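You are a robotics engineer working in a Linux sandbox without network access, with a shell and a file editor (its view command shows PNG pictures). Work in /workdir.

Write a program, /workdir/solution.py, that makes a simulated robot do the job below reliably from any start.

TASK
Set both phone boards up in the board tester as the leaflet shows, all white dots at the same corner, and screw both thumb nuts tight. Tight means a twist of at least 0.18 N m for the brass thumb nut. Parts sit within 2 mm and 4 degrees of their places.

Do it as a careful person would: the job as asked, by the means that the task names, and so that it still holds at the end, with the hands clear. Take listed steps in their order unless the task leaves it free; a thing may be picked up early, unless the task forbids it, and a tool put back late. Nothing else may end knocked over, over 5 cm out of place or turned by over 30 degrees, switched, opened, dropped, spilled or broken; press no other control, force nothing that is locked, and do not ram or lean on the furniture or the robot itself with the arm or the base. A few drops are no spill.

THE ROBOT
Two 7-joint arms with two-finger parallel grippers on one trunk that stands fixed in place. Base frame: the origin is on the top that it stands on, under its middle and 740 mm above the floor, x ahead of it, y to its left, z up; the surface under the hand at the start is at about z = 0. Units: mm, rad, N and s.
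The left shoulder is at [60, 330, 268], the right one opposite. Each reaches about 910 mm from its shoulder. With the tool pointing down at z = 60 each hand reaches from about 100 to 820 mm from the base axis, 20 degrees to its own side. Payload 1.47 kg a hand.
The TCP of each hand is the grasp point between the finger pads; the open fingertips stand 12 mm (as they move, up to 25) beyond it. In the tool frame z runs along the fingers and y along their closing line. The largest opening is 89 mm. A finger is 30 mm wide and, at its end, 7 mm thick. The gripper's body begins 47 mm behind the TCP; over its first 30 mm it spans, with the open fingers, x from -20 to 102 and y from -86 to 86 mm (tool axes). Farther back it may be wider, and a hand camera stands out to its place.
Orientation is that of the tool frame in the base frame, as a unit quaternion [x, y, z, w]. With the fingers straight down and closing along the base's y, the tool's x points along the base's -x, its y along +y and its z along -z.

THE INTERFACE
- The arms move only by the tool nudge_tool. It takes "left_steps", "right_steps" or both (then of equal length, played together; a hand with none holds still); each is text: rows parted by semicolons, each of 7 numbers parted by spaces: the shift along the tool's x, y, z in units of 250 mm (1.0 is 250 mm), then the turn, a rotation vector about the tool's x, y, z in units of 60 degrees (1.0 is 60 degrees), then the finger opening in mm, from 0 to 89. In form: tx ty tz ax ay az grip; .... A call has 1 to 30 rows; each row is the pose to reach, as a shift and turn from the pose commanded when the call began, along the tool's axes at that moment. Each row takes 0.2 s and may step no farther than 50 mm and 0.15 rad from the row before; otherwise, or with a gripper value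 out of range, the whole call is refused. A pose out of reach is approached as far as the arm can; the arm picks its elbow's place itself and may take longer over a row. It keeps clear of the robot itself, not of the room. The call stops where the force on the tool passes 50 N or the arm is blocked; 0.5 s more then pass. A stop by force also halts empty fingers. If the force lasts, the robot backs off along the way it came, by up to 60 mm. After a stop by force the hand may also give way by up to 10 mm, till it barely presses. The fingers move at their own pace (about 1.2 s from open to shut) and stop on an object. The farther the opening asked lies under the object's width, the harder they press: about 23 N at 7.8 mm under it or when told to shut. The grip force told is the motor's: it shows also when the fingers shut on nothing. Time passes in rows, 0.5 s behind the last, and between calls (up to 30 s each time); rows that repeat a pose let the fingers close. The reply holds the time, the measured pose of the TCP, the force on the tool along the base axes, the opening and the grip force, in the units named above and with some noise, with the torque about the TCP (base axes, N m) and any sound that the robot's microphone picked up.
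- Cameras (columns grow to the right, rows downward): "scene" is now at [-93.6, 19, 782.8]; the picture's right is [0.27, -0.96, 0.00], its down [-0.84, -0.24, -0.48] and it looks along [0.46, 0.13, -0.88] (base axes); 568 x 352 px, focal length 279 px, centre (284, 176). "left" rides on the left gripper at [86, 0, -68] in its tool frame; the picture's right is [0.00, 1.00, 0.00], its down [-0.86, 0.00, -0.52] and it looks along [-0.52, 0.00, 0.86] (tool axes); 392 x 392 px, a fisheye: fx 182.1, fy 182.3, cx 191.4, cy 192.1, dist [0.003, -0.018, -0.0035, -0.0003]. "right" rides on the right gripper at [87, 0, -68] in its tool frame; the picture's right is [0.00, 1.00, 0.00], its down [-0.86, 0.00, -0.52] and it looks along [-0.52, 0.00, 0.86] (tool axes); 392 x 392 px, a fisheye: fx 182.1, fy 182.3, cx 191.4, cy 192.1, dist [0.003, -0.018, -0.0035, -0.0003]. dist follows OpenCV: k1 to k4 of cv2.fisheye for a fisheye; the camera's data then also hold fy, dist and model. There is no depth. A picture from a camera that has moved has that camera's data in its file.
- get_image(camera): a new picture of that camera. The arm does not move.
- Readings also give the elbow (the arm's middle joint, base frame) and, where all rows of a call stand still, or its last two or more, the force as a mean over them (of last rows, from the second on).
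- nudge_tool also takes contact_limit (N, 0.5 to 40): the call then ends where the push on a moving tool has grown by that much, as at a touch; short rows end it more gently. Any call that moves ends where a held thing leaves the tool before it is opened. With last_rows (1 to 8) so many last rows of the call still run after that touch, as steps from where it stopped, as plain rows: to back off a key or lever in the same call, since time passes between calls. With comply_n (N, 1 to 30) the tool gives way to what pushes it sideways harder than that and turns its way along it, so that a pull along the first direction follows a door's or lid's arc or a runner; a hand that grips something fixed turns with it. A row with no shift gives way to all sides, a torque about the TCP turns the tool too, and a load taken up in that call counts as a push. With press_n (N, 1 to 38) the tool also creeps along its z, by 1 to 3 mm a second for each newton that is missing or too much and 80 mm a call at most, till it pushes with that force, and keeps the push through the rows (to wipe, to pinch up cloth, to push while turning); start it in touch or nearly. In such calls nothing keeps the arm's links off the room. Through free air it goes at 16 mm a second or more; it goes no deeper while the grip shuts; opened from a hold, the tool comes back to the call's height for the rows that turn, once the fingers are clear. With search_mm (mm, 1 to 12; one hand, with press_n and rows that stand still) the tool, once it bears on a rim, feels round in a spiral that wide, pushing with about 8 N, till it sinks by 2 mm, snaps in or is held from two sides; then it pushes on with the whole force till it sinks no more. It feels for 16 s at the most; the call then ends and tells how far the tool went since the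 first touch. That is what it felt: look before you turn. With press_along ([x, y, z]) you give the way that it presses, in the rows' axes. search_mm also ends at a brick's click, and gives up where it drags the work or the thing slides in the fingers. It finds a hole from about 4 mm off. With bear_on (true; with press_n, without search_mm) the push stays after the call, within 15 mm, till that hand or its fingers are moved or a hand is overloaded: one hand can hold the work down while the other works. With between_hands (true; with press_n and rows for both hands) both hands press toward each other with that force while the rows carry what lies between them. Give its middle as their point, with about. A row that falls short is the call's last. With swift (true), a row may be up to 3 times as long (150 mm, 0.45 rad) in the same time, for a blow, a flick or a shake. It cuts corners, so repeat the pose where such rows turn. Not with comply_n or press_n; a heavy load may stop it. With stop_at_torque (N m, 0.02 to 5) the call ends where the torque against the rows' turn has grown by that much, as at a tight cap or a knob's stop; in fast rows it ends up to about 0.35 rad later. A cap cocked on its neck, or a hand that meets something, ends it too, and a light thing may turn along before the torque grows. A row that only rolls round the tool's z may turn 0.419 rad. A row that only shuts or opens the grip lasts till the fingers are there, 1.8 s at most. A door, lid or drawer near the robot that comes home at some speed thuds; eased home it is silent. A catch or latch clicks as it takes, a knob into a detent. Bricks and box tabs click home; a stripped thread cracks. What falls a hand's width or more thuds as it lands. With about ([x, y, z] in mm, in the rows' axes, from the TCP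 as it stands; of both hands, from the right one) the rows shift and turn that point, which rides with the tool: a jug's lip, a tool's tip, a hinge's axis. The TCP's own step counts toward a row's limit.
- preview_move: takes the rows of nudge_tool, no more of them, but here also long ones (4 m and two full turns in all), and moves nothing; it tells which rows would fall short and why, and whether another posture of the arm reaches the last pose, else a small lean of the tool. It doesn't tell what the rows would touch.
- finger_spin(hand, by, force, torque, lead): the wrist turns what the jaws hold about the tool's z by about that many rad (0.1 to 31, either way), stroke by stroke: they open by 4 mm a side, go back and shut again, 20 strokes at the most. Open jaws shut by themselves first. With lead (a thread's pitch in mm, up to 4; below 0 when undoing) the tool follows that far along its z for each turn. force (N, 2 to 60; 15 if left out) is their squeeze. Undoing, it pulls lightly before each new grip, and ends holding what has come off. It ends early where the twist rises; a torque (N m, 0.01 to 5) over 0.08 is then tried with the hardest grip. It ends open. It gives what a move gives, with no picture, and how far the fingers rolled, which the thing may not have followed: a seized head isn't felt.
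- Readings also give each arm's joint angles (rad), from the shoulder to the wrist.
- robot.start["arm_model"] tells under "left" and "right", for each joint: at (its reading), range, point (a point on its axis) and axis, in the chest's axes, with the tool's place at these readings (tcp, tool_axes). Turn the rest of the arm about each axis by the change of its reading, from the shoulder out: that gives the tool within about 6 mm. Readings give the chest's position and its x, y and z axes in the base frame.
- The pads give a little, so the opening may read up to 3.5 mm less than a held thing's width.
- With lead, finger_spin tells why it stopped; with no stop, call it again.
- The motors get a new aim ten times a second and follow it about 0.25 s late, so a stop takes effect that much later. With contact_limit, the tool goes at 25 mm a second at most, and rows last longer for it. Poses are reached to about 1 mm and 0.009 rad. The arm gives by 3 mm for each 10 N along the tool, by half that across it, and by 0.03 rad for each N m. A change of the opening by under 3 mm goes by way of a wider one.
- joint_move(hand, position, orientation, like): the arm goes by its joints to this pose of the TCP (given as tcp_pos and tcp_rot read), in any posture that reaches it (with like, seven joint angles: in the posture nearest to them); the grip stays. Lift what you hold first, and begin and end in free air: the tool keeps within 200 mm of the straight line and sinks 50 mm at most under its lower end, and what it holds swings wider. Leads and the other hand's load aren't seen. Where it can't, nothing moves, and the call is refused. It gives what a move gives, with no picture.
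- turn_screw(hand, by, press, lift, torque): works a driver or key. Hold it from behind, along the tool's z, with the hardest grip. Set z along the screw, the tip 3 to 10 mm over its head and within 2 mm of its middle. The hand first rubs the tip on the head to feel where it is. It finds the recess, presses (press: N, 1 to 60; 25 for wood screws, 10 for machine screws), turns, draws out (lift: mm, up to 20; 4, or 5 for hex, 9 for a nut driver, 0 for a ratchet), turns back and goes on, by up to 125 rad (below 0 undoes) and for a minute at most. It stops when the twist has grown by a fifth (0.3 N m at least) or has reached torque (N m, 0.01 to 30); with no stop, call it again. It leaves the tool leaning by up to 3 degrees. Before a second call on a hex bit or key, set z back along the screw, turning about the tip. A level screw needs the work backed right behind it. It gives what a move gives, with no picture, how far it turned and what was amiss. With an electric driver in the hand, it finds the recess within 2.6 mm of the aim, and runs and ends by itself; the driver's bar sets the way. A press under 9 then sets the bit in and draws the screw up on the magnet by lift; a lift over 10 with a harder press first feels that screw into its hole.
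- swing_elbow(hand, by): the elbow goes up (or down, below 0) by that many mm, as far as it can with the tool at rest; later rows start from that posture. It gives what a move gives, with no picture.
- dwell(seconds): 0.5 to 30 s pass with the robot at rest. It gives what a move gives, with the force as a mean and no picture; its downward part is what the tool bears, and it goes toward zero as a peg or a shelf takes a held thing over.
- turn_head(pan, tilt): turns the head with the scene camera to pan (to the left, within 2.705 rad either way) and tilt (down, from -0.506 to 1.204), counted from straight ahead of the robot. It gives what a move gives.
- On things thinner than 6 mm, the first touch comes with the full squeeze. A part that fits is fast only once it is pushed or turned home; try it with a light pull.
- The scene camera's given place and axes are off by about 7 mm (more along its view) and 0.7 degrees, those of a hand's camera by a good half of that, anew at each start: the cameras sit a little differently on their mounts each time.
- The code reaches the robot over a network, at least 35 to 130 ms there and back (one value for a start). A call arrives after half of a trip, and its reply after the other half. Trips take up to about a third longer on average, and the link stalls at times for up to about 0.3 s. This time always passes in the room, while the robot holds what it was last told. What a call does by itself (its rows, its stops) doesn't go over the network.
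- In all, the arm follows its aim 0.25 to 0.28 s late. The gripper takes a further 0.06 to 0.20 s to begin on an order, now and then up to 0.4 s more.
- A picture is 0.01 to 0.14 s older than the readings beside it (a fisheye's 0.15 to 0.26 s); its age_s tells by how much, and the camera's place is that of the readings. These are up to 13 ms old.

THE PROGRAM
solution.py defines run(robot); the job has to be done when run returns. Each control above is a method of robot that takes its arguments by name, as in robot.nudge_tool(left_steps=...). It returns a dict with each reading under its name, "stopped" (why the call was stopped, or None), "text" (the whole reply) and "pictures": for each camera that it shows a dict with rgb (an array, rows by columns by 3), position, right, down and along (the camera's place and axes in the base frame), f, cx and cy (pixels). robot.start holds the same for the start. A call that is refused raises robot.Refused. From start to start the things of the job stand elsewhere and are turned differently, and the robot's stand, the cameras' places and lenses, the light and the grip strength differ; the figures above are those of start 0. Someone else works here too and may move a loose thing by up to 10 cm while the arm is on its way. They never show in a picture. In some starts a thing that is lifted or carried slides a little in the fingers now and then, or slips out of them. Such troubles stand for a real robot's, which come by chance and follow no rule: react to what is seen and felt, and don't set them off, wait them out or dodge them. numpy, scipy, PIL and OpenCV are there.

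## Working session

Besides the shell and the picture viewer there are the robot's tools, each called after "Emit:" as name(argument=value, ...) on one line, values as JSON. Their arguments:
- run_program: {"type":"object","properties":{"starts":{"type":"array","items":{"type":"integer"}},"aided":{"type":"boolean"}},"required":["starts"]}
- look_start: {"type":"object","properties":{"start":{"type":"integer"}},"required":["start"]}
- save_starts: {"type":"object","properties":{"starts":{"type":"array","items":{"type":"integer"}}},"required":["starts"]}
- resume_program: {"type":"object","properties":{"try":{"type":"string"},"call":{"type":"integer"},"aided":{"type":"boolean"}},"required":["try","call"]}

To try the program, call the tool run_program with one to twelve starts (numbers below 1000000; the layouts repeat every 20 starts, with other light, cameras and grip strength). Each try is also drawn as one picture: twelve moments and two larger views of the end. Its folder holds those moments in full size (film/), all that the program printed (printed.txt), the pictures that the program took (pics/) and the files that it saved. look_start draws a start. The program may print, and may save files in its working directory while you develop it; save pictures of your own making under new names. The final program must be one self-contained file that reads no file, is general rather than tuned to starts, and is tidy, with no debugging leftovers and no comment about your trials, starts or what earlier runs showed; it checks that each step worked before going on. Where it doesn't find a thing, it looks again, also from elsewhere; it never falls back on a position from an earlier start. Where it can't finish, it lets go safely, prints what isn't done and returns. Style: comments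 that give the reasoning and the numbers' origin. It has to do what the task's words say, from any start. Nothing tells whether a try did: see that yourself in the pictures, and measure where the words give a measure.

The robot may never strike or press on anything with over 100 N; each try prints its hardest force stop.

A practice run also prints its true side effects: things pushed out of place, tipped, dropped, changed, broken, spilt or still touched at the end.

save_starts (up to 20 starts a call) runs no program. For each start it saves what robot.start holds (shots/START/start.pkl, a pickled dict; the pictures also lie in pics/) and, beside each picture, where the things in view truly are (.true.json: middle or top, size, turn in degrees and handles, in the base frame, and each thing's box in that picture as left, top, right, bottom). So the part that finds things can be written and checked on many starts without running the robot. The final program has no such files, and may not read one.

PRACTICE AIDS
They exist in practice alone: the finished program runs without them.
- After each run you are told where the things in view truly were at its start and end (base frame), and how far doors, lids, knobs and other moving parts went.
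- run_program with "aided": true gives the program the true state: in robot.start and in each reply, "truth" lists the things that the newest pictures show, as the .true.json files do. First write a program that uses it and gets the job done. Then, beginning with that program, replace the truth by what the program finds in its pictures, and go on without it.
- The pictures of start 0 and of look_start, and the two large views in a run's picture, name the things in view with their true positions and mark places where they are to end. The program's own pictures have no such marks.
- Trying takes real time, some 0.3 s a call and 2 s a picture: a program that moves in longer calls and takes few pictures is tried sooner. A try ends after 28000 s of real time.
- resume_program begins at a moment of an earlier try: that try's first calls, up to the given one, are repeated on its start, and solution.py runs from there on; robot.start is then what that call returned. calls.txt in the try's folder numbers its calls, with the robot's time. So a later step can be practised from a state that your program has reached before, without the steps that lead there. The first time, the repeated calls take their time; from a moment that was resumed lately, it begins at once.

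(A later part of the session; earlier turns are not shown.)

```bash
cd /workdir; grep -v "^ *\.\|^ \{50\}" runs/023_start0/printed.txt | cut -c1-330
```

```text
   6.8   grip 26.0 gap 25.7 force 0.1 F [-0.3, -0.7, 0.8] z 306.0
  11.5 via (470, -78) twist 1.3 route to 65: True
  15.4    joints [0.951, -1.087, -0.358, 3.161, -0.365, 1.068, 1.56] elbow [-62.7, 533.0, 445.0] every row is in reach
  17.6    descent None [200.5 212.2 59.8] yaw 33.9 lean [ 0.1 -0.1] [1.281, -1.091, -0.97, 3.159, -0.976, 1.084, 1.887] ['t: 17.6', "left joints allow a turn about the tool's z of: [5.236, -1.047]"]
  20.1 #12 ELBOW [-71.9, 515.4, 458.9] [199.8, 211.7, 99.1] [0.897, -1.044, -0.291, 3.156, -0.295, 1.031, 1.492] None
  20.1    after swing every row is in reach
  21.0 #13 ELBOW [-68.2, 518.2, 459.1] [199.8, 211.8, 99.0] [0.897, -1.045, -0.293, 3.156, -0.295, 1.031, 1.492] None
  21.0    after swing every row is in reach
  24.9 via (470, -78) twist 0.6 route to 65: True
  28.8    joints [0.911, -1.063, -0.325, 3.161, -0.333, 1.042, 0.812] elbow [-68.4, 522.3, 454.9] every row is in reach
  31.1    descent None [198.5 210.4 60.2] yaw -5.8 lean [-0.1  0.1] [1.3, -1.119, -0.986, 3.161, -0.997, 1.105, 1.218] ['t: 31.1', "left joints allow a turn about the tool's z of: [4.538, -1.745]"]
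  33.9 #21 ELBOW [-81.9, 505.5, 461.9] [199.0, 210.3, 99.4] [0.843, -1.037, -0.199, 3.161, -0.202, 1.016, 0.745] None
  33.9    after swing every row is in reach
  34.8 #22 ELBOW [-81.9, 505.5, 461.9] [199.0, 210.2, 99.5] [0.843, -1.038, -0.199, 3.161, -0.202, 1.016, 0.745] None
  34.8    after swing every row is in reach
  38.7 via (470, -78) twist 0 route to 65: True
  42.6    joints [0.913, -1.061, -0.309, 3.161, -0.311, 1.042, 0.216] elbow [-69.2, 521.6, 453.9] every row is in reach
  44.8    descent None [199.6 211.4 60.7] yaw -40.3 lean [-0.1 -0.1] [1.292, -1.112, -0.979, 3.159, -0.983, 1.101, 0.602] ['t: 44.8', "left joints allow a turn about the tool's z of: [3.84, -2.443]"]
  47.3 #30 ELBOW [-69.8, 518.2, 456.4] [199.2, 212.0, 100.9] [0.904, -1.054, -0.297, 3.154, -0.298, 1.044, 0.204] None
  47.3    after swing every row is in reach
  48.3 #31 ELBOW [-89.1, 500.8, 459.7] [199.2, 212.2, 100.8] [0.819, -1.042, -0.175, 3.159, -0.176, 1.025, 0.117] None
  48.3    after swing every row is in reach
  52.2 via (470, -78) twist -0.6 route to 65: True
  56.1    joints [0.826, -1.04, -0.183, 3.159, -0.182, 1.023, -0.473] elbow [-86.1, 504.6, 458.0] every row is in reach
  58.5    descent None [197.8 211.1 59.7] yaw -74.5 lean [0.2 0.1] [1.326, -1.162, -1.026, 3.161, -1.037, 1.15, 0.045] ['t: 58.5', "left joints allow a turn about the tool's z of: [3.316, -2.967]"]
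  61.1 #39 ELBOW [-63.0, 528.0, 451.5] [198.9, 211.8, 100.3] [0.946, -1.072, -0.353, 3.156, -0.36, 1.056, -0.347] None
  61.1    after swing every row is in reach
  62.0 #40 ELBOW [-63.0, 528.0, 451.5] [198.9, 211.9, 100.2] [0.946, -1.073, -0.354, 3.157, -0.361, 1.056, -0.347] None
  62.0    after swing every row is in reach
  65.9 via (470, -78) twist -1.3 route to 65: True
  69.8    joints [0.958, -1.068, -0.375, 3.161, -0.38, 1.045, -1.028] elbow [-59.8, 532.7, 450.6] every row is in reach
  72.0    descent None [198.4 211.8 60.9] yaw -114.7 lean [-0.   0.3] [1.302, -1.141, -1.002, 3.161, -1.007, 1.127, -0.684] ['t: 72.0', "left joints allow a turn about the tool's z of: [2.443, -3.665]"]
  75.0 #48 ELBOW [20.7, 598.2, 389.1] [199.0, 212.3, 100.5] [1.292, -1.262, -0.794, 3.114, -0.787, 1.279, -0.733] None
  75.0    after swing every row is in reach
  76.8 #49 ELBOW [18.7, 594.2, 397.3] [199.0, 212.2, 100.5] [1.274, -1.246, -0.773, 3.115, -0.766, 1.26, -0.75] None
  76.8    after swing every row is in reach
  78.6 #50 ELBOW [18.7, 594.2, 397.3] [199.0, 212.2, 100.4] [1.274, -1.246, -0.773, 3.115, -0.766, 1.26, -0.75] None
  82.5 via (470, -78) twist 2.0 route to 65: True
  88.3    joints [1.134, -1.154, -0.616, 3.136, -0.606, 1.155, 2.421] elbow [-18.3, 570.3, 424.2] every row is in reach
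  90.7    descent None [199.2 211.2 60.2] yaw 74.2 lean [ 0.2 -0. ] [1.293, -1.105, -0.979, 3.159, -0.984, 1.096, 2.602] ['t: 90.7', "left joints allow a turn about the tool's z of: [5.934, -0.349]"]
  93.1 #59 ELBOW [-68.8, 519.5, 458.7] [199.3, 211.1, 100.3] [0.911, -1.045, -0.298, 3.154, -0.304, 1.037, 2.21] None
  93.1    after swing every row is in reach
  94.2 #60 ELBOW [-87.7, 500.9, 462.5] [199.3, 211.4, 100.1] [0.815, -1.031, -0.161, 3.159, -0.164, 1.016, 2.112] None
  94.2    after swing every row is in reach
  99.9 via (300, 300) twist 1.3 route to 65: True
 103.8    joints [0.892, -1.051, -0.281, 3.156, -0.283, 1.044, 1.485] elbow [-72.7, 518.3, 458.6] every row is in reach
 107.7 via (300, 300) twist 0.6 route to 65: True
 110.4    joints [0.983, -1.079, -0.408, 3.15, -0.41, 1.072, 0.876] elbow [-51.5, 538.1, 449.4] every row is in reach
 113.1 via (300, 300) twist 0 route to 65: True
 115.2    joints [1.086, -1.107, -0.522, 3.14, -0.529, 1.114, 0.384] elbow [-28.9, 556.9, 439.8] every row is in reach
 116.3 #77 ELBOW [-61.9, 524.9, 455.9] [198.4, 211.4, 100.0] [0.939, -1.058, -0.326, 3.154, -0.339, 1.051, 0.243] None
 118.3 via (300, 300) twist -0.6 route to 65: True
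 120.4    joints [1.004, -1.089, -0.431, 3.149, -0.435, 1.084, -0.297] elbow [-48.7, 542.9, 445.5] every row is in reach
 122.5 via (300, 300) twist -1.3 route to 65: True
 125.4    joints [1.101, -1.122, -0.565, 3.136, -0.564, 1.127, -0.906] elbow [-24.7, 561.0, 434.9] every row is in reach
 126.6 #88 ELBOW [-81.4, 512.9, 457.8] [199.0, 211.5, 100.4] [0.862, -1.045, -0.236, 3.157, -0.237, 1.03, -1.136] None
 129.4 via (300, 300) twist 2.0 route to 65: True
 135.2    joints [0.387, -1.093, 0.45, 3.149, 0.456, 1.084, 1.677] elbow [-166.3, 400.0, 444.9] left hand would fall short: row 1, 2, 3, 4, 5, 6, 7, 8, 9, 10, 11 (row 1: the arm would meet the robot's body; short by 4.0 mm and 0.0 rad; another posture of the arm reaches the last pose)
 135.2 END real 64 s, calls 94, looks 0
```

```bash
cd /workdir; awk '$1+0>=225 && $1+0<=575' runs/022_start36/printed.txt | grep -v "  grip \|settle in\|spot tester" | sed -E 's/left hand would fall short: row [0-9, ]+//; s/ \(1 is at the shoulder\)//' | cut -c1-190 | awk '{k=$0; sub(/^ *[0-9.]+ +/,"",k); if (k ~ /^preview/) {n++; if (n<=2) print; next} else {if (n>2) print "      ... " n " previews"; n=0; print}}' | head -190
```

```text
 226.1 #214   feel from [0.3  0.16 6.78] TOUCH miss [ 0.1  -0.04  1.08] rot [ 0.15  0.16 -0.06] z 60.4 F [-0.6, 0.6, -1.0] gap 25.8
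 230.1 >> sits logic board
 232.4 #223 look 22 left [210.5 205.5 99.5] yaw -28.8 lean [0.1 0.1] j7 26 elbow z 475 
 232.4    fit_edges tester base [240.97 188.63 0.25] yaw 151.12 tilt 0.0 q 0.95 n 118 TRUE [241.0, 188.0] yaw 151.0 tilt 0 z [0.0, 58.0] 
 232.4    fit_edges pin plate [241.47 188.26 29.25] yaw 151.19 tilt 0.0 q 0.89 n 102 TRUE [241.0, 188.0] yaw 151.0 tilt 0 z [29.0, 38.0] 
 232.4 OFF logic board [-0.16 -0.04 0.00] yaw -0.08 tilt 0.0 q 0.77  TRUE [241.0, 188.0] yaw 151.0 tilt 0 z [35.0, 38.0]
 232.4    fit_edges logic board [241.63 188.22 35.25] yaw 151.11 tilt 0.0 q 0.77 n 75 TRUE [241.0, 188.0] yaw 151.0 tilt 0 z [35.0, 38.0] 
 232.4 >> press_home logic board  
 237.9 #227   approach in 2 calls miss [0.17 0.48 0.36] rot [ 0.11 -0.03  0.07]
 240.2 #228   feel from [ 0.17  0.48 12.36] TOUCH miss [ 0.37 -0.62  3.36] rot [ 0.08 -0.14  0.07] z 62.9 F [-0.2, 0.7, -0.2] gap 0.1
 243.3 << press_home True
 243.3 << sits True
 243.3    spot pressure plate ['0.72 [220. 391.]', '0.14 [358. 343.]', '0.13 [355. 451.]', '0.12 [349.  73.]']
 243.3    spot pressure plate ['0.16 [349.  64.]', '0.10 [355. 334.]']
 243.3    preview: (row 4: the arm would meet the robot's body; short by 8.0 mm and 0.0 rad; another posture of the arm reaches the last pose)
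 243.3    preview: (row 6: the arm would meet the robot's body; short by 3.0 mm and 0.0 rad; another posture of the arm reaches the last pose)
      ... 3 previews
 248.0 #243 look 23 left [219.7 427.1 99.1] yaw -88.3 lean [-0.1  0.2] j7 -76 elbow z 324 
 248.0    spot pressure plate ['0.76 [218. 391.]', '0.12 [156. 271.]', '0.12 [274. 271.]', '0.11 [316. 467.]']
 248.0    measure pressure plate [217.52 391.67 16.36] yaw -87.00 tilt 0.0 q 0.98 n 129 TRUE [217.0, 391.0] yaw -87.0 tilt 0 z [17.0, 25.0] 
 248.0    fit_edges pressure plate [217.53 391.49 17.00] yaw -87.01 tilt 0.0 q 0.98 n 130 TRUE [217.0, 391.0] yaw -87.0 tilt 0 z [17.0, 25.0] 
 248.0    preview: (row 8: joint 2, 4 at its end; short by 14.0 mm and 0.0 rad; another posture of the arm reaches the last pose)
 248.0    preview: (row 3: joint 2, 4 at its end; short by 13.0 mm and 0.0 rad; another posture of the arm reaches the last pose)
      ... 5 previews
 248.0 >> second_look  pressure plate  
 248.0    fit_edges pressure plate [217.53 391.49 17.00] yaw -87.01 tilt 0.0 q 0.98 n 130 TRUE [217.0, 391.0] yaw -87.0 tilt 0 z [17.0, 25.0] 
 248.0 >> take pressure plate   11.0
 255.3 #257   approach in 4 calls miss [0.12 0.14 0.22] rot [-0.16 -0.    0.08]
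 258.3 #258   feel from [ 0.12  0.14 16.53] free miss [-0.68 -0.06 -0.07] rot [-0.16 -0.    0.08] z 33.9 F [-0.2, 0.2, 0.7] gap 50.5
 261.5 #262 look 24 left [217.1 413.8 35.1] yaw -86.9 lean [0. 0.] j7 -70 elbow z 292 
 261.5    best_fit pressure plate [217.77 391.33 16.87] yaw -86.97 tilt 0.1 q 0.97
 261.5    note held says [218.35 391.31 17.25] yaw -86.92 tilt 0.1 bias [-0.04  0.58  0.38] TRUE [218.0, 391.0] yaw -87.0 tilt 0 z [17.0, 25.0]
 263.2 SETBACK the pressure plate slipped out of the fingers
 263.2 >> recover
 265.9    preview: (row 8: the arm would meet the robot's body; short by 31.0 mm and 0.0 rad; another posture of the arm reaches the last pose)
 265.9    preview: (row 3: the arm would meet the robot's body; short by 14.0 mm and 0.0 rad; another posture of the arm reaches the last pose)
      ... 4 previews
 268.4 #277 look 25 left [215.0 449.2 99.5] yaw -86.9 lean [ 0.1 -0.6] j7 -74 elbow z 268 
 268.4    spot pressure plate ['0.91 [181.9 401. ]', '0.15 [293.9 293. ]', '0.13 [135.9 291. ]', '0.12 [353.9 531. ]']
 268.4    measure pressure plate [182.71 398.91 8.71] yaw -87.96 tilt 0.0 q 0.99 n 99 TRUE [182.0, 398.0] yaw -88.0 tilt 0 z [9.0, 17.0] 
 268.4    fit_edges pressure plate [182.80 398.86 9.00] yaw -87.96 tilt 0.0 q 0.99 n 99 TRUE [182.0, 398.0] yaw -88.0 tilt 0 z [9.0, 17.0] 
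 268.4    preview: (row 8: joint 2, 4 at its end; short by 69.0 mm and 0.0 rad; no clear posture reaches the last pose from here; it does with the tool turned by [-0.017, 0.262, 0.0] rad abo
 268.4    preview: (row 3: joint 2, 4 at its end; short by 69.0 mm and 0.0 rad; no clear posture reaches the last pose from here; it does with the tool turned by [-0.175, -0.192, 0.0] rad ab
      ... 5 previews
 271.5 #290 look 26 left [182.8 414.6 100.4] yaw -88.2 lean [ 0.2 15.1] j7 -86 elbow z 244 
 271.5    spot pressure plate ['0.76 [182.8  394.86]']
 271.5    measure pressure plate [182.72 398.88 8.63] yaw -87.94 tilt 0.0 q 0.98 n 130 TRUE [182.0, 398.0] yaw -88.0 tilt 0 z [9.0, 17.0] 
 271.5    fit_edges pressure plate [182.73 398.74 9.00] yaw -87.93 tilt 0.0 q 0.98 n 130 TRUE [182.0, 398.0] yaw -88.0 tilt 0 z [9.0, 17.0] 
 271.5    preview: (row 2: the arm would meet the robot's body; short by 1.0 mm and 0.157 rad; no clear posture reaches the last pose from here; it does with the tool turned by [-0.017, 0.26
 271.5    preview: (row 3: joint 2, 4 at its end; short by 69.0 mm and 0.0 rad; no clear posture reaches the last pose from here; it does with the tool turned by [-0.175, -0.192, 0.0] rad ab
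      ... 5 previews
 271.5 >> second_look  pressure plate  
 271.5    fit_edges pressure plate [182.73 398.74 9.00] yaw -87.93 tilt 0.0 q 0.98 n 130 TRUE [182.0, 398.0] yaw -88.0 tilt 0 z [9.0, 17.0] 
 271.5    preview: (row 2: the arm would meet the robot's body; short by 91.0 mm and 0.419 rad; another posture of the arm reaches the last pose)
 277.9 #308 look 27 left [290.4 162.5 100.3] yaw 151.7 lean [0.1 0.4] j7 -123 elbow z 380 
 277.9    spot logic board ['0.62 [241.43 188.61]']
 277.9    measure logic board [241.53 188.38 36.37] yaw 151.09 tilt 0.0 q 0.94 n 91 TRUE [241.0, 188.0] yaw 151.0 tilt 0 z [35.0, 38.0] 
 286.3 #317 look 28 left [194.3 215.0 99.4] yaw -29.2 lean [0.2 0.2] j7 37 elbow z 412 
 286.3    spot logic board ['0.61 [241.53 188.38]']
 286.3    measure logic board [241.77 188.32 35.77] yaw 151.25 tilt 0.0 q 0.92 n 98 TRUE [241.0, 188.0] yaw 151.0 tilt 0 z [35.0, 38.0] 
 288.0 #318 ELBOW [-34.1, 563.4, 424.4] [193.4, 214.7, 99.6] [1.072, -1.164, -0.522, 3.161, -0.532, 1.147, 0.572] None
 288.0 >> second_look  logic board  
 290.0 #325 look 29 left [243.3 188.9 99.3] yaw -28.8 lean [0.1 0.2] j7 32 elbow z 505 
 290.0    measure logic board [241.70 188.30 35.25] yaw 151.15 tilt 0.0 q 0.92 n 163 TRUE [241.0, 188.0] yaw 151.0 tilt 0 z [35.0, 38.0] 
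 290.0 >> sits logic board
 292.8 #331 look 30 left [210.5 206.4 100.8] yaw -28.7 lean [-0.3  0. ] j7 32 elbow z 458 
 292.8    fit_edges tester base [241.17 188.90 0.33] yaw 151.06 tilt 0.0 q 0.95 n 118 TRUE [241.0, 188.0] yaw 151.0 tilt 0 z [0.0, 58.0] 
 292.8    fit_edges pin plate [241.79 188.51 29.33] yaw 151.15 tilt 0.0 q 0.85 n 97 TRUE [241.0, 188.0] yaw 151.0 tilt 0 z [29.0, 38.0] 
 292.8 OFF logic board [-0.17 -0.09 0.00] yaw -0.20 tilt 0.0 q 0.92  TRUE [241.0, 188.0] yaw 151.0 tilt 0 z [35.0, 38.0]
 292.8    fit_edges logic board [241.98 188.51 35.33] yaw 150.95 tilt 0.0 q 0.92 n 89 TRUE [241.0, 188.0] yaw 151.0 tilt 0 z [35.0, 38.0] 
 292.8 >> press_home logic board  
 298.6 #335   approach in 2 calls miss [ 0.92 -0.71 -0.24] rot [-0.11  0.03  0.09]
 300.7 #336   feel from [ 0.92 -0.71 11.76] TOUCH miss [ 0.42 -0.21  3.16] rot [-0.11  0.03  0.09] z 62.7 F [0.3, 0.0, 0.4] gap 0.0
 303.8 << press_home True
 303.8 << sits True
 303.8    preview: (row 6: joint 2, 4 at its end; short by 70.0 mm and 0.0 rad; no clear posture reaches the last pose from here; it does with the tool turned by [0.0, 0.262, 0.0] rad about 
 303.8    preview: (row 4: the arm would meet the robot's body; short by 6.0 mm and 0.052 rad; no clear posture reaches the last pose from here)
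      ... 72 previews
 310.3 SETBACK no hand can get there
 310.3    spot pressure plate ['0.14 [358. 343.]', '0.13 [355. 451.]', '0.12 [349.  73.]']
 310.3    spot pressure plate ['0.16 [349.  64.]', '0.10 [355. 334.]']
 310.3 >> survey -0.8
 315.3 #418 look 31 right [250.6 -173.7 258.7] yaw 98.2 lean [ 0.2 19.7] j7 -86 elbow z 474 
 318.6 #423 look 32 right [440.7 -124.0 262.2] yaw 85.1 lean [ 0.  20.1] j7 -78 elbow z 562 
 323.0 #428 look 33 right [439.8 240.0 260.0] yaw 110.2 lean [-0.3 20.1] j7 -57 elbow z 474 
 326.7 #433 look 34 right [248.4 94.3 260.2] yaw 121.5 lean [ 0.2 20. ] j7 -78 elbow z 562 
 326.7    spot pressure plate []
 326.7    spot pressure plate []
 326.7    spot pressure plate ['0.82 [184. 397.]', '0.11 [ 94. 526.]']
 326.7    spot pressure plate ['0.83 [181. 394.]', '0.10 [181. 298.]']
 333.7    preview: (row 3: joint 4 at its end; short by 7.0 mm and 0.0 rad; no clear posture reaches the last pose from here; it does with the tool turned by [-0.262, -0.017, 0.0] rad about
 333.7    preview: (row 5: joint 2, 4 at its end; short by 31.0 mm and 0.0 rad; another posture of the arm reaches the last pose)
      ... 40 previews
 339.9 #501 look 35 left [180.6 408.7 100.4] yaw -88.3 lean [ 0.6 15. ] j7 -87 elbow z 240 
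 339.9    spot pressure plate ['0.75 [183. 394.]']
 339.9    measure pressure plate [182.57 398.67 8.97] yaw -87.84 tilt 0.0 q 0.94 n 124 TRUE [182.0, 398.0] yaw -88.0 tilt 0 z [9.0, 17.0] 
 339.9    fit_edges pressure plate [182.57 398.66 9.00] yaw -87.84 tilt 0.0 q 0.94 n 124 TRUE [182.0, 398.0] yaw -88.0 tilt 0 z [9.0, 17.0] 
 339.9    preview: (row 2: the arm would meet the robot's body; short by 1.0 mm and 0.262 rad; no clear posture reaches the last pose from here; it does with the tool turned by [-0.017, 0.26
 339.9    preview: (row 3: joint 2, 4 at its end; short by 73.0 mm and 0.0 rad; no clear posture reaches the last pose from here; it does with the tool turned by [-0.175, -0.192, 0.0] rad ab
      ... 5 previews
 339.9 >> second_look  pressure plate  
 339.9    fit_edges pressure plate [182.57 398.66 9.00] yaw -87.84 tilt 0.0 q 0.94 n 124 TRUE [182.0, 398.0] yaw -88.0 tilt 0 z [9.0, 17.0] 
 339.9 >> take pressure plate   11.0
 347.6 #515   approach in 4 calls miss [ 0.37 -0.04 -0.04] rot [ 0.21 -0.2  -0.  ]
 349.0 #516   feel from [ 0.37 -0.04 16.28] TOUCH miss [ 0.57 -0.44 13.48] rot [ 0.13 -0.28  0.01] z 42.5 F [-0.8, -0.1, 1.3] gap 50.0
 349.0 SETBACK the fingers met something on the way to the pressure plate
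 349.0 >> recover
 352.8    preview: (row 2: the arm would meet the robot's body; short by 0.0 mm and 0.279 rad; no clear posture reaches the last pose from here; it does with the tool turned by [-0.017, 0.26
 352.8    preview: (row 3: joint 2, 4 at its end; short by 69.0 mm and 0.017 rad; no clear posture reaches the last pose from here; it does with the tool turned by [-0.175, -0.192, 0.0] rad 
      ... 5 previews
 355.2 #532 look 36 left [182.6 414.2 100.3] yaw -87.3 lean [-0.1 15.1] j7 -86 elbow z 250 
 355.2    spot pressure plate ['0.72 [182.57 398.66]']
 355.2    measure pressure plate [182.73 398.83 8.86] yaw -87.89 tilt 0.0 q 0.95 n 126 TRUE [182.0, 398.0] yaw -88.0 tilt 0 z [9.0, 17.0] 
 355.2    fit_edges pressure plate [182.73 398.78 9.00] yaw -87.89 tilt 0.0 q 0.95 n 126 TRUE [182.0, 398.0] yaw -88.0 tilt 0 z [9.0, 17.0] 
 355.2    preview: (row 2: the arm would meet the robot's body; short by 2.0 mm and 0.209 rad; no clear posture reaches the last pose from here)
 355.2    preview: (row 3: joint 2, 4 at its end; short by 55.0 mm and 0.0 rad; another posture of the arm reaches the last pose)
      ... 6 previews
 355.2 >> second_look  pressure plate  
 355.2    fit_edges pressure plate [182.73 398.78 9.00] yaw -87.89 tilt 0.0 q 0.95 n 126 TRUE [182.0, 398.0] yaw -88.0 tilt 0 z [9.0, 17.0] 
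 355.2 >> take pressure plate   11.0
 362.8 #547   approach in 4 calls miss [-0.29  0.05 -0.74] rot [-0.13  0.12  0.08]
 364.1 #548   feel from [-0.29  0.05 15.58] TOUCH miss [-0.09 -0.05 14.08] rot [-0.13  0.12  0.08] z 43.1 F [-0.9, -1.2, 0.7] gap 49.8
 364.1 SETBACK the fingers met something on the way to the pressure plate
 364.1 >> recover
 367.9    preview: (row 3: the arm would meet the robot's body; short by 5.0 mm and 0.559 rad; no clear posture reaches the last pose from here; it does with the tool turned by [-0.017, 0.26
 367.9    preview: (row 3: joint 2, 4 at its end; short by 72.0 mm and 0.0 rad; no clear posture reaches the last pose from here; it does with the tool turned by [-0.175, -0.192, 0.0] rad ab
      ... 5 previews
 370.3 #564 look 37 left [183.2 414.2 100.3] yaw -87.8 lean [-0. 15.] j7 -86 elbow z 255 
 370.3    spot pressure plate ['0.75 [182.73 398.78]']
 370.3    measure pressure plate [182.86 398.76 8.96] yaw -87.94 tilt 0.0 q 0.99 n 131 TRUE [182.0, 398.0] yaw -88.0 tilt 0 z [9.0, 17.0] 
 370.3    fit_edges pressure plate [182.86 398.75 9.00] yaw -87.94 tilt 0.0 q 0.99 n 131 TRUE [182.0, 398.0] yaw -88.0 tilt 0 z [9.0, 17.0] 
 370.3    preview: (row 2: the arm would meet the robot's body; short by 2.0 mm and 0.209 rad; no clear posture reaches the last pose from here)
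 370.3    preview: (row 2: the arm would meet the robot's body; short by 4.0 mm and 0.244 rad; no clear posture reaches the last pose from here)
      ... 9 previews
 373.4 #581 look 38 left [181.7 449.1 99.4] yaw -87.8 lean [-0. 15.] j7 -90 elbow z 262 
 373.4    spot pressure plate ['0.73 [182.86 400.75]']
 373.4    measure pressure plate [182.90 399.05 8.71] yaw -87.95 tilt 0.0 q 0.95 n 126 TRUE [182.0, 398.0] yaw -88.0 tilt 0 z [9.0, 17.0] 
 373.4    fit_edges pressure plate [182.90 399.01 9.00] yaw -87.94 tilt 0.0 q 0.95 n 125 TRUE [182.0, 398.0] yaw -88.0 tilt 0 z [9.0, 17.0] 
 373.4    preview: (row 3: the arm would meet the robot's body; short by 7.0 mm and 0.314 rad; no clear posture reaches the last pose from here)
 373.4    preview: (row 3: the arm would meet the robot's body; short by 12.0 mm and 0.401 rad; no clear posture reaches the last pose from here)
      ... 11 previews
 373.4 >> second_look  pressure plate  
 373.4    fit_edges pressure plate [182.90 399.01 9.00] yaw -87.94 tilt 0.0 q 0.95 n 125 TRUE [182.0, 398.0] yaw -88.0 tilt 0 z [9.0, 17.0] 
 373.4 >> take pressure plate   11.0
 381.1 #601   approach in 4 calls miss [ 0.21  0.33 -0.74] rot [-0.03  0.03  0.06]
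 383.0 #602   feel from [ 0.21  0.33 15.58] TOUCH miss [ 0.11  0.43 10.88] rot [-0.03  0.03  0.06] z 39.9 F [-0.8, 0.2, 1.9] gap 50.1
 385.6 #605 look 39 left [182.2 449.6 41.5] yaw -87.8 lean [ 0.3 14.9] j7 -93 elbow z 261 
 385.6    best_fit pressure plate [184.93 398.18 9.26] yaw -86.47 tilt 0.2 q 0.48
 385.6    note held says [184.35 398.88 9.40] yaw -87.75 tilt 0.3 bias [0. 0. 0.] TRUE [180.0, 398.0] yaw -91.0 tilt 0 z [9.0, 17.0]
 390.9 #608 TEXT ['stopped in row 16 (left hand): the held thing left the tool; the commanded pose is now the measured one']
 390.9 SETBACK the left arm stopped: stopped in row 16 (left hand): the held thing left the tool; the commanded pose is now the measured one
 390.9 >> recover
 401.3 #619 look 40 left [221.5 241.6 100.2] yaw 4.8 lean [ 0.1 -0.1] j7 53 elbow z 448 
 401.3    spot pressure plate ['0.90 [222.3 289.9]', '0.13 [374.3 321.9]', '0.11 [178.3 127.9]', '0.11 [130.3 381.9]']
 401.3    measure pressure plate [224.44 288.32 7.05] yaw 169.84 tilt 0.0 q 0.00 n 0 TRUE [223.0, 289.0] yaw 170.0 tilt 165 z [0.0, 18.0] 
 401.3    spot pressure plate ['0.74 [230.3 285.9]', '0.15 [374.3 163.9]', '0.11 [374.3 303.9]']
 401.3    measure pressure plate [224.46 288.31 7.09] yaw 169.84 tilt 0.0 q 0.00 n 0 TRUE [223.0, 289.0] yaw 170.0 tilt 165 z [0.0, 18.0] 
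 401.3    spot pressure plate ['0.54 [244.3 279.9]', '0.12 [374.3 215.9]', '0.11 [334.3 361.9]']
 401.3    measure pressure plate [238.62 283.30 20.26] yaw 166.88 tilt 0.0 q 0.00 n 0 TRUE [223.0, 289.0] yaw 170.0 tilt 165 z [0.0, 18.0] 
 401.3    spot pressure plate ['0.90 [222.3 289.9]', '0.13 [374.3 321.9]', '0.11 [178.3 127.9]', '0.11 [130.3 381.9]']
 401.3    measure pressure plate(u) [224.30 290.06 6.16] yaw 169.68 tilt 15.7 q 0.96 n 127 TRUE [223.0, 289.0] yaw 170.0 tilt 165 z [0.0, 18.0] 
 401.3    preview: (row 3: joint 2, 4 at its end; short by 62.0 mm and 0.524 rad; another posture of the arm reaches the last pose)
 401.3    preview: (row 3: joint 2, 4 at its end; short by 62.0 mm and 0.524 rad; another posture of the arm reaches the last pose)
      ... 9 previews
 406.8 #642 look 41 left [188.4 292.2 99.7] yaw -9.8 lean [15.6  1.4] j7 70 elbow z 285 
 406.8    spot pressure plate ['0.91 [222.3  290.06]', '0.11 [314.3  264.06]', '0.11 [144.3  224.06]']
 406.8    measure pressure plate [223.44 288.91 5.72] yaw 169.88 tilt 0.0 q 0.00 n 0 TRUE [223.0, 289.0] yaw 170.0 tilt 165 z [0.0, 18.0] 
 406.8    spot pressure plate ['0.74 [228.3  286.06]', '0.10 [342.3  246.06]']
 406.8    measure pressure plate [223.44 288.90 5.73] yaw 169.88 tilt 0.0 q 0.00 n 0 TRUE [223.0, 289.0] yaw 170.0 tilt 165 z [0.0, 18.0] 
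 406.8    spot pressure plate ['0.54 [234.3  284.06]', '0.12 [104.3  408.06]', '0.11 [342.3  272.06]']
 406.8    measure pressure plate [234.86 284.40 34.31] yaw 174.61 tilt 0.0 q 0.00 n 0 TRUE [223.0, 289.0] yaw 170.0 tilt 165 z [0.0, 18.0] 
 406.8    spot pressure plate ['0.91 [222.3  290.06]', '0.11 [314.3  264.06]', '0.11 [144.3  224.06]']
 406.8    measure pressure plate(u) [223.79 290.29 5.35] yaw 169.81 tilt 13.8 q 0.98 n 141 TRUE [223.0, 289.0] yaw 170.0 tilt 165 z [0.0, 18.0] 
 409.6 #643 ELBOW [48.4, 627.8, 284.9] [187.3, 291.6, 99.7] [1.403, -1.628, -0.813, 3.159, -0.927, 1.864, 1.227] None
 409.6    preview: (row 2: joint 2, 4 at its end; short by 40.0 mm and 0.279 rad; another posture of the arm reaches the last pose)
 409.6    preview: (row 2: joint 2, 4 at its end; short by 4.0 mm and 0.209 rad; another posture of the arm reaches the last pose)
      ... 9 previews
 409.6 >> second_look  pressure plate  
 412.1 #661 look 42 left [267.4 278.4 99.9] yaw -10.2 lean [14.   0.4] j7 68 elbow z 343 
 412.1    measure pressure plate(u) [223.85 290.19 5.70] yaw 169.80 tilt 13.6 q 0.97 n 268 TRUE [223.0, 289.0] yaw 170.0 tilt 165 z [0.0, 18.0] 
 413.8 #662 ELBOW [23.3, 550.4, 463.5] [265.9, 278.2, 99.8] [1.227, -0.97, -0.829, 2.972, -0.92, 1.292, 0.97] None
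 416.5 #670 look 43 left [194.5 215.0 100.1] yaw -28.7 lean [-0.2  0.5] j7 44 elbow z 380 
 416.5    spot logic board ['0.61 [241.77 188.32]']
 416.5    measure logic board [241.95 188.27 35.81] yaw 151.44 tilt 0.0 q 0.92 n 98 TRUE [241.0, 188.0] yaw 151.0 tilt 0 z [35.0, 38.0] 
 418.4 #671 ELBOW [9.3, 598.8, 384.1] [193.1, 214.8, 100.3] [1.246, -1.299, -0.752, 3.142, -0.754, 1.288, 0.745] None
 418.4 >> second_look  logic board  
 420.2 #678 look 44 left [242.9 188.7 99.5] yaw -28.7 lean [-0.1  0.1] j7 44 elbow z 461 
 420.2    measure logic board [241.91 188.22 35.76] yaw 151.46 tilt 0.0 q 0.93 n 165 TRUE [241.0, 188.0] yaw 151.0 tilt 0 z [35.0, 38.0] 
 420.2 >> sits logic board
 422.8 #684 look 45 left [211.9 206.8 100.4] yaw -28.7 lean [-0.  -0.1] j7 43 elbow z 421 
```

```bash
cd /workdir; grep -m1 -B28 -A40 "SETBACK the signal board has to be set" runs/022_start30/printed.txt | grep -v "  grip \|settle in\|spot tester" | sed -E 's/left hand would fall short: row [0-9, ]+//; s/ \(1 is at the shoulder\)//' | cut -c1-190
```

```text
  87.6 >> sits locating plate
  90.1 #80 look 9 left [341.6 113.0 101.4] yaw -28.5 lean [-0.1  0.1] j7 5 elbow z 565 
  90.1    fit_edges tester base [373.47 97.49 -0.13] yaw 151.47 tilt 0.0 q 0.97 n 120 TRUE [374.0, 99.0] yaw 151.0 tilt 0 z [0.0, 58.0] 
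  90.1 OFF locating plate [-0.23 -0.17 0.28] yaw 0.01 tilt 0.0 q 0.93 dot 0.76 TRUE [374.0, 99.0] yaw 151.0 tilt 0 z [20.0, 29.0]
  90.1    fit_edges locating plate [373.75 97.54 20.15] yaw 151.48 tilt 0.0 q 0.93 n 112 TRUE [374.0, 99.0] yaw 151.0 tilt 0 z [20.0, 29.0] 
  90.1 << sits True
  90.1    spot signal board ['0.49 [442. -96.]', '0.26 [642. 560.]', '0.24 [416.  52.]', '0.24 [426. 102.]']
  90.1    spot signal board ['0.38 [436. -98.]', '0.24 [420.  94.]', '0.24 [310.  82.]', '0.23 [410.  44.]']
  99.4 #88 look 10 left [435.1 -151.6 100.2] yaw 82.5 lean [-0.  -0.2] j7 140 elbow z 480 
  99.4    spot signal board ['0.58 [446. -92.]']
  99.4    measure signal board [445.26 -92.15 17.68] yaw -95.11 tilt 0.0 q 0.98 n 101 TRUE [445.0, -91.0] yaw -95.0 tilt 0 z [17.0, 20.0] 
  99.4    fit_edges signal board [445.25 -92.24 17.00] yaw -95.12 tilt 0.0 q 0.98 n 101 TRUE [445.0, -91.0] yaw -95.0 tilt 0 z [17.0, 20.0] 
 102.6 #94 look 11 left [443.5 -128.0 100.4] yaw 84.8 lean [-0.2 14.9] j7 145 elbow z 457 
 102.6    spot signal board ['0.57 [445.25 -92.24]', '0.19 [403.25  39.76]']
 102.6    measure signal board [445.26 -92.39 17.44] yaw -95.23 tilt 0.0 q 0.98 n 101 TRUE [445.0, -91.0] yaw -95.0 tilt 0 z [17.0, 20.0] 
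 102.6    fit_edges signal board [445.25 -92.48 17.00] yaw -95.23 tilt 0.0 q 0.98 n 101 TRUE [445.0, -91.0] yaw -95.0 tilt 0 z [17.0, 20.0] 
 102.6 >> second_look  signal board  
 102.6    fit_edges signal board [445.25 -92.48 17.00] yaw -95.23 tilt 0.0 q 0.98 n 101 TRUE [445.0, -91.0] yaw -95.0 tilt 0 z [17.0, 20.0] 
 102.6 >> take signal board   8.0
 110.5 #101   approach in 4 calls miss [ 0.55 -0.19  0.66] rot [-0.03 -0.13 -0.02]
 113.4 #102   feel from [ 0.55 -0.19 16.31] free miss [-1.05  0.21 -0.59] rot [-0.03 -0.13 -0.02] z 38.1 F [-0.7, 0.2, -0.9] gap 35.7
 117.8 #108 look 12 left [446.6 -100.9 39.8] yaw 84.8 lean [ 0.1 15.3] j7 146 elbow z 447 
 117.8    best_fit signal board [446.29 -92.68 17.56] yaw -95.00 tilt 0.2 q 0.89
 117.8    note held says [447.29 -93.44 16.87] yaw -95.21 tilt 0.1 bias [ 0.82 -1.06 -0.48] TRUE [446.0, -91.0] yaw -95.0 tilt 0 z [17.0, 20.0]
 119.6 SETBACK the signal board has to be set down and taken anew
Trying again: the signal board has to be set down and taken anew
 119.6 >> recover
 119.6 >> put_back
 126.4 #114   approach in 2 calls miss [ 0.92 -0.23  1.01] rot [-0.12  0.03  0.11]
 129.3 #115   feel from [ 0.92 -0.23 17.01] TOUCH miss [0.02 1.17 3.81] rot [ 0.26 -0.17 -0.34] z 28.2 F [-0.1, 0.2, 1.8] gap 26.3
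 136.8 #126 look 13 left [220.0 -139.8 99.1] yaw 39.7 lean [-0.3 -0.1] j7 117 elbow z 536 
 136.8    spot signal board ['0.54 [ 262.33 -101.92]']
 136.8    measure signal board [262.92 -102.05 2.00] yaw -140.17 tilt 0.0 q 0.91 n 94 TRUE [263.0, -101.0] yaw -140.0 tilt 0 z [0.0, 3.0] 
 136.8    fit_edges signal board [262.88 -102.35 0.00] yaw -139.81 tilt 0.0 q 0.84 n 87 TRUE [263.0, -101.0] yaw -140.0 tilt 0 z [0.0, 3.0] 
 136.8 >> second_look  signal board  
 136.8    fit_edges signal board [262.88 -102.35 0.00] yaw -139.81 tilt 0.0 q 0.84 n 87 TRUE [263.0, -101.0] yaw -140.0 tilt 0 z [0.0, 3.0] 
 136.8 >> take signal board   8.0
 146.6 #135   approach in 4 calls miss [-0.08 -0.45  0.68] rot [-0.11 -0.04 -0.05]
 149.2 #136   feel from [-0.08 -0.45 16.33] TOUCH miss [ 0.12 -0.35  5.83] rot [-0.11 -0.04 -0.05] z 24.5 F [0.4, 0.2, 0.4] gap 36.1
 151.2 #139 look 14 left [263.5 -103.9 25.7] yaw 40.1 lean [-0.2 -0.1] j7 114 elbow z 522 
 151.2    best_fit signal board [263.32 -103.06 0.23] yaw -139.78 tilt 0.4 q 1.00
 151.2    note held says [263.53 -104.00 -0.06] yaw -139.85 tilt 0.2 bias [ 0.45 -0.85 -0.29] TRUE [263.0, -102.0] yaw -140.0 tilt 0 z [0.0, 3.0]
 155.6 #142 TEXT ['stopped in row 10 (left hand): the held thing left the tool; the commanded pose is now the measured one']
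 155.6 SETBACK the left arm stopped: stopped in row 10 (left hand): the held thing left the tool; the commanded pose is now the measured one
Trying again: the left arm stopped: stopped in row 10 (left hand): the held thing left the tool; the commanded pose is now the measured one
 155.6 >> recover
 166.9 #153 look 15 left [369.5 31.7 100.2] yaw 178.2 lean [ 0.2 -0. ] j7 -137 elbow z 555 
 166.9    spot signal board ['0.48 [280.3 -52.9]', '0.21 [318.3  99.1]', '0.15 [326.3 149.1]', '0.13 [436.3 -96.9]']
 166.9    measure signal board [281.29 -51.22 0.76] yaw -153.96 tilt 4.0 q 0.96 n 89 TRUE [281.0, -50.0] yaw -155.0 tilt 0 z [0.0, 3.0] 
 176.7 #162 look 16 left [231.6 -75.5 100.8] yaw 25.7 lean [-3.7  2.3] j7 99 elbow z 555 
 176.7    spot signal board ['0.54 [281.29 -51.22]']
 176.7    measure signal board [281.30 -50.98 2.09] yaw -154.09 tilt 0.0 q 0.97 n 100 TRUE [281.0, -50.0] yaw -155.0 tilt 0 z [0.0, 3.0] 
 176.7 >> second_look  signal board  
 179.4 #169 look 17 left [280.6 -51.7 102.0] yaw 25.9 lean [0.1 0.2] j7 88 elbow z 554 
 179.4    measure signal board [281.23 -51.12 0.47] yaw -154.22 tilt 2.2 q 0.96 n 179 TRUE [281.0, -50.0] yaw -155.0 tilt 0 z [0.0, 3.0] 
 179.4 >> take signal board   8.0
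 187.3 #174   approach in 4 calls miss [ 0.04 -1.17 -0.08] rot [-0.02  0.11  0.12]
```

```bash
cd /workdir; grep -h "note held" runs/02[0-2]*/printed.txt | awk '{print}' | grep -c "bias \[0\. 0\. 0\.\]"; grep -h "note held" runs/02[0-2]*/printed.txt | wc -l; grep -H -B1 "note held.*bias \[0\. 0\. 0\.\]" runs/02[0-2]*/printed.txt | cut -c1-200; grep -H "press [34] went" runs/02[12]*/printed.txt | sed 's/printed.txt//' | cut -c1-140
```

```text
9
162
runs/020_start35/printed.txt- 557.4    best_fit thumb nut [338.73 -91.54 10.63] yaw -25.84 tilt 58.0 q 0.92
runs/020_start35/printed.txt: 557.4    note held says [335.34 -91.15 6.20] yaw -25.84 tilt 58.0 bias [0. 0. 0.] TRUE [343.0, -92.0] yaw -97.0 tilt 52 z [-6.0, 29.0]
--
runs/020_start35/printed.txt- 628.7    best_fit thumb nut [339.86 -166.82 13.56] yaw 172.33 tilt 98.1 q 0.59
runs/020_start35/printed.txt: 628.7    note held says [339.67 -167.19 11.85] yaw 172.31 tilt 98.1 bias [0. 0. 0.] TRUE [348.0, -168.0] yaw 76.0 tilt 90 z [-6.0, 31.0]
--
runs/021_start27/printed.txt- 486.4    best_fit thumb nut [479.03 -88.67 4.01] yaw -159.90 tilt 0.1 q 0.97
runs/021_start27/printed.txt: 486.4    note held says [483.57 -87.95 0.25] yaw -159.90 tilt 0.0 bias [0. 0. 0.] TRUE [483.0, -88.0] yaw -34.0 tilt 0 z [0.0, 15.0]
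--
runs/021_start36/printed.txt- 793.3    best_fit thumb nut [369.80 6.49 4.16] yaw -99.95 tilt 0.0 q 0.44
runs/021_start36/printed.txt: 793.3    note held says [369.56 5.31 4.01] yaw -99.95 tilt 0.0 bias [0. 0. 0.] TRUE [369.0, 6.0] yaw -63.0 tilt 180 z [9.0, 24.0]
--
runs/021_start36/printed.txt- 837.3    best_fit thumb nut [369.72 6.42 3.72] yaw -99.91 tilt 0.1 q 0.41
runs/021_start36/printed.txt: 837.3    note held says [369.72 6.00 3.17] yaw -99.91 tilt 0.0 bias [0. 0. 0.] TRUE [369.0, 5.0] yaw -56.0 tilt 180 z [9.0, 24.0]
--
runs/021_start36/printed.txt- 879.4    best_fit thumb nut [369.33 6.07 4.15] yaw -99.93 tilt 0.0 q 0.38
runs/021_start36/printed.txt: 879.4    note held says [369.16 5.69 3.93] yaw -99.93 tilt 0.0 bias [0. 0. 0.] TRUE [369.0, 5.0] yaw -55.0 tilt 180 z [9.0, 24.0]
--
runs/021_start36/printed.txt- 923.1    best_fit thumb nut [370.65 6.57 3.36] yaw -99.98 tilt 0.0 q 0.38
runs/021_start36/printed.txt: 923.1    note held says [370.53 5.79 3.24] yaw -99.98 tilt 0.0 bias [0. 0. 0.] TRUE [370.0, 5.0] yaw -55.0 tilt 180 z [9.0, 24.0]
--
runs/021_start37/printed.txt- 191.7    best_fit logic board [289.40 -30.35 16.60] yaw -95.17 tilt 7.7 q 0.67
runs/021_start37/printed.txt: 191.7    note held says [289.42 -35.37 16.80] yaw -95.22 tilt 0.1 bias [0. 0. 0.] TRUE [290.0, -36.0] yaw -95.0 tilt 0 z [17.0, 20.0]
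--
runs/022_start36/printed.txt- 385.6    best_fit pressure plate [184.93 398.18 9.26] yaw -86.47 tilt 0.2 q 0.48
runs/022_start36/printed.txt: 385.6    note held says [184.35 398.88 9.40] yaw -87.75 tilt 0.3 bias [0. 0. 0.] TRUE [180.0, 398.0] yaw -91.0 tilt 0 z [9.0, 17.0]
runs/022_start23/: 378.0 #370   press 3 went [ 0.   0.  -0.2] F [-1.1, 0.0, 0.4]
runs/022_start23/: 524.2 #428   press 3 went [-4.5  5.8 -5.2] F [-7.5, -0.8, 10.6]
runs/022_start29/: 374.7 #356   press 3 went [ 0.   1.1 -5.3] F [-0.2, 0.6, 0.4]
runs/022_start29/: 618.2 #525   press 3 went [-2.3  0.1 -1.8] F [2.6, -4.8, 4.9]
runs/022_start30/:  82.5 #70   press 3 went [ -0.2   2.3 -31.4] F [-0.5, -0.1, -0.2]
runs/022_start30/: 314.4 #287   press 3 went [ -1.9   1.1 -25.1] F [0.8, 1.0, 0.5]
runs/022_start30/: 438.3 #398   press 3 went [ -2.2   1.5 -16.3] F [0.0, 0.6, 0.9]
runs/022_start30/: 492.2 #447   press 3 went [ 2.   1.9 -8.3] F [3.0, 1.1, -3.1]
runs/022_start30/: 784.2 #659   press 3 went [ 0.2  1.6 -5.4] F [0.8, -0.7, 0.5]
runs/022_start31/:  88.8 #72   press 3 went [ -1.   -0.1 -30.6] F [0.4, 0.0, 0.3]
runs/022_start31/: 423.8 #345   press 3 went [ 0.1  0.1 -1.1] F [1.2, 1.3, -1.5]
runs/022_start31/: 574.9 #424   press 3 went [-0.8  0.9 -6. ] F [0.4, -0.1, 0.4]
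runs/022_start36/: 657.8 #971   press 3 went [-0.1  0.4 -1.3] F [-0.2, -0.6, -0.1]
runs/022_start36/:1111.7 #1335   press 3 went [0. 0. 0.] F [-0.5, 0.5, 0.2]
runs/022_start36/:1125.4 #1337   press 3 went [0. 0. 0.] F [-0.7, 0.4, -1.8]
```

```bash
cd /workdir; awk '$1+0>=505 && $1+0<=680' runs/022_start23/printed.txt | grep -v "  grip \|settle in" | cut -c1-260 | head -50; echo; awk '$1+0>=598 && $1+0<=700' runs/022_start29/printed.txt | grep -v "  grip \|settle in" | cut -c1-260 | head -30
```

```text
 505.3 #426   approach in 4 calls miss [-0.19 -0.31  0.24] rot [ 0.14 -0.21 -0.2 ]
 506.8 #427   feel from [ 0.    0.   14.24] TOUCH miss [ 0.5  -0.5  10.24] rot [-0.11 -0.01 -0.  ] z 85.3 F [-0.6, -0.3, 0.1] gap 25.1
 524.2 #428 TEXT ['the left tool went since the first touch: [-3.6, 5.6, -1.3]']
 524.2 #428   press 3 went [-4.5  5.8 -5.2] F [-7.5, -0.8, 10.6]
 589.8 #429 finger_spin {'hand': 'left', 'by': 31, 'torque': 0.3, 'lead': np.float64(1.0)} 
 589.8 >> inspect_nut 48.0
 603.4 #439 look 47 left [222.1 89.7 104.9] yaw 12.3 lean [-0.3 -0.1] j7 69 elbow z 557 
 603.4    fit_edges tester base [264.59 108.51 -0.01] yaw -162.85 tilt 0.0 q 0.89 n 110 TRUE [265.0, 108.0] yaw -163.0 tilt 0 z [0.0, 58.0] 
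 605.1 #442 look 48 left [219.1 96.0 104.5] yaw 9.8 lean [ 0.1 -0. ] j7 68 elbow z 556 
 605.1    best_fit thumb nut [219.27 94.48 49.40] yaw -162.85 tilt 0.0 q 0.96
 605.1 << nut height 3.40 TRUE [219.0, 94.0] yaw -154.0 tilt 0 z [49.0, 64.0]
 605.1 >> reach_for_nut 
 611.1 #447   approach in 4 calls miss [ 0.27  0.65 -0.12] rot [0.   0.   0.06]

 599.1 #523   approach in 4 calls miss [-1.2   0.34 -0.31] rot [-0.23 -0.16  0.06]
 601.1 #524   feel from [ 0.    0.   13.69] TOUCH miss [ 1.3  -0.2   6.39] rot [-0.07 -0.15  0.  ] z 81.6 F [1.9, -0.1, -2.2] gap 25.3
 618.2 #525 TEXT ['the left tool went since the first touch: [-2.4, 0.2, -1.8]']
 618.2 #525   press 3 went [-2.3  0.1 -1.8] F [2.6, -4.8, 4.9]
 682.2 #526 finger_spin {'hand': 'left', 'by': 31, 'torque': 0.3, 'lead': np.float64(1.0)} 
 682.2 >> inspect_nut 48.0
 693.9 #535 look 54 left [315.7 102.8 104.1] yaw 38.4 lean [ 0.3 -0.3] j7 72 elbow z 565 
 693.9    fit_edges tester base [330.37 159.12 -0.09] yaw -15.42 tilt 0.0 q 0.93 n 115 TRUE [331.0, 159.0] yaw -15.0 tilt 0 z [0.0, 58.0] 
 695.8 #538 look 55 left [374.7 147.4 105.3] yaw 38.4 lean [0.1 0. ] j7 64 elbow z 565 
 695.8    best_fit thumb nut [376.85 146.75 50.03] yaw -15.42 tilt 0.0 q 0.79
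 695.8 << nut height 4.03 TRUE [378.0, 147.0] yaw 154.0 tilt 0 z [49.0, 64.0]
 695.8 >> reach_for_nut 
```

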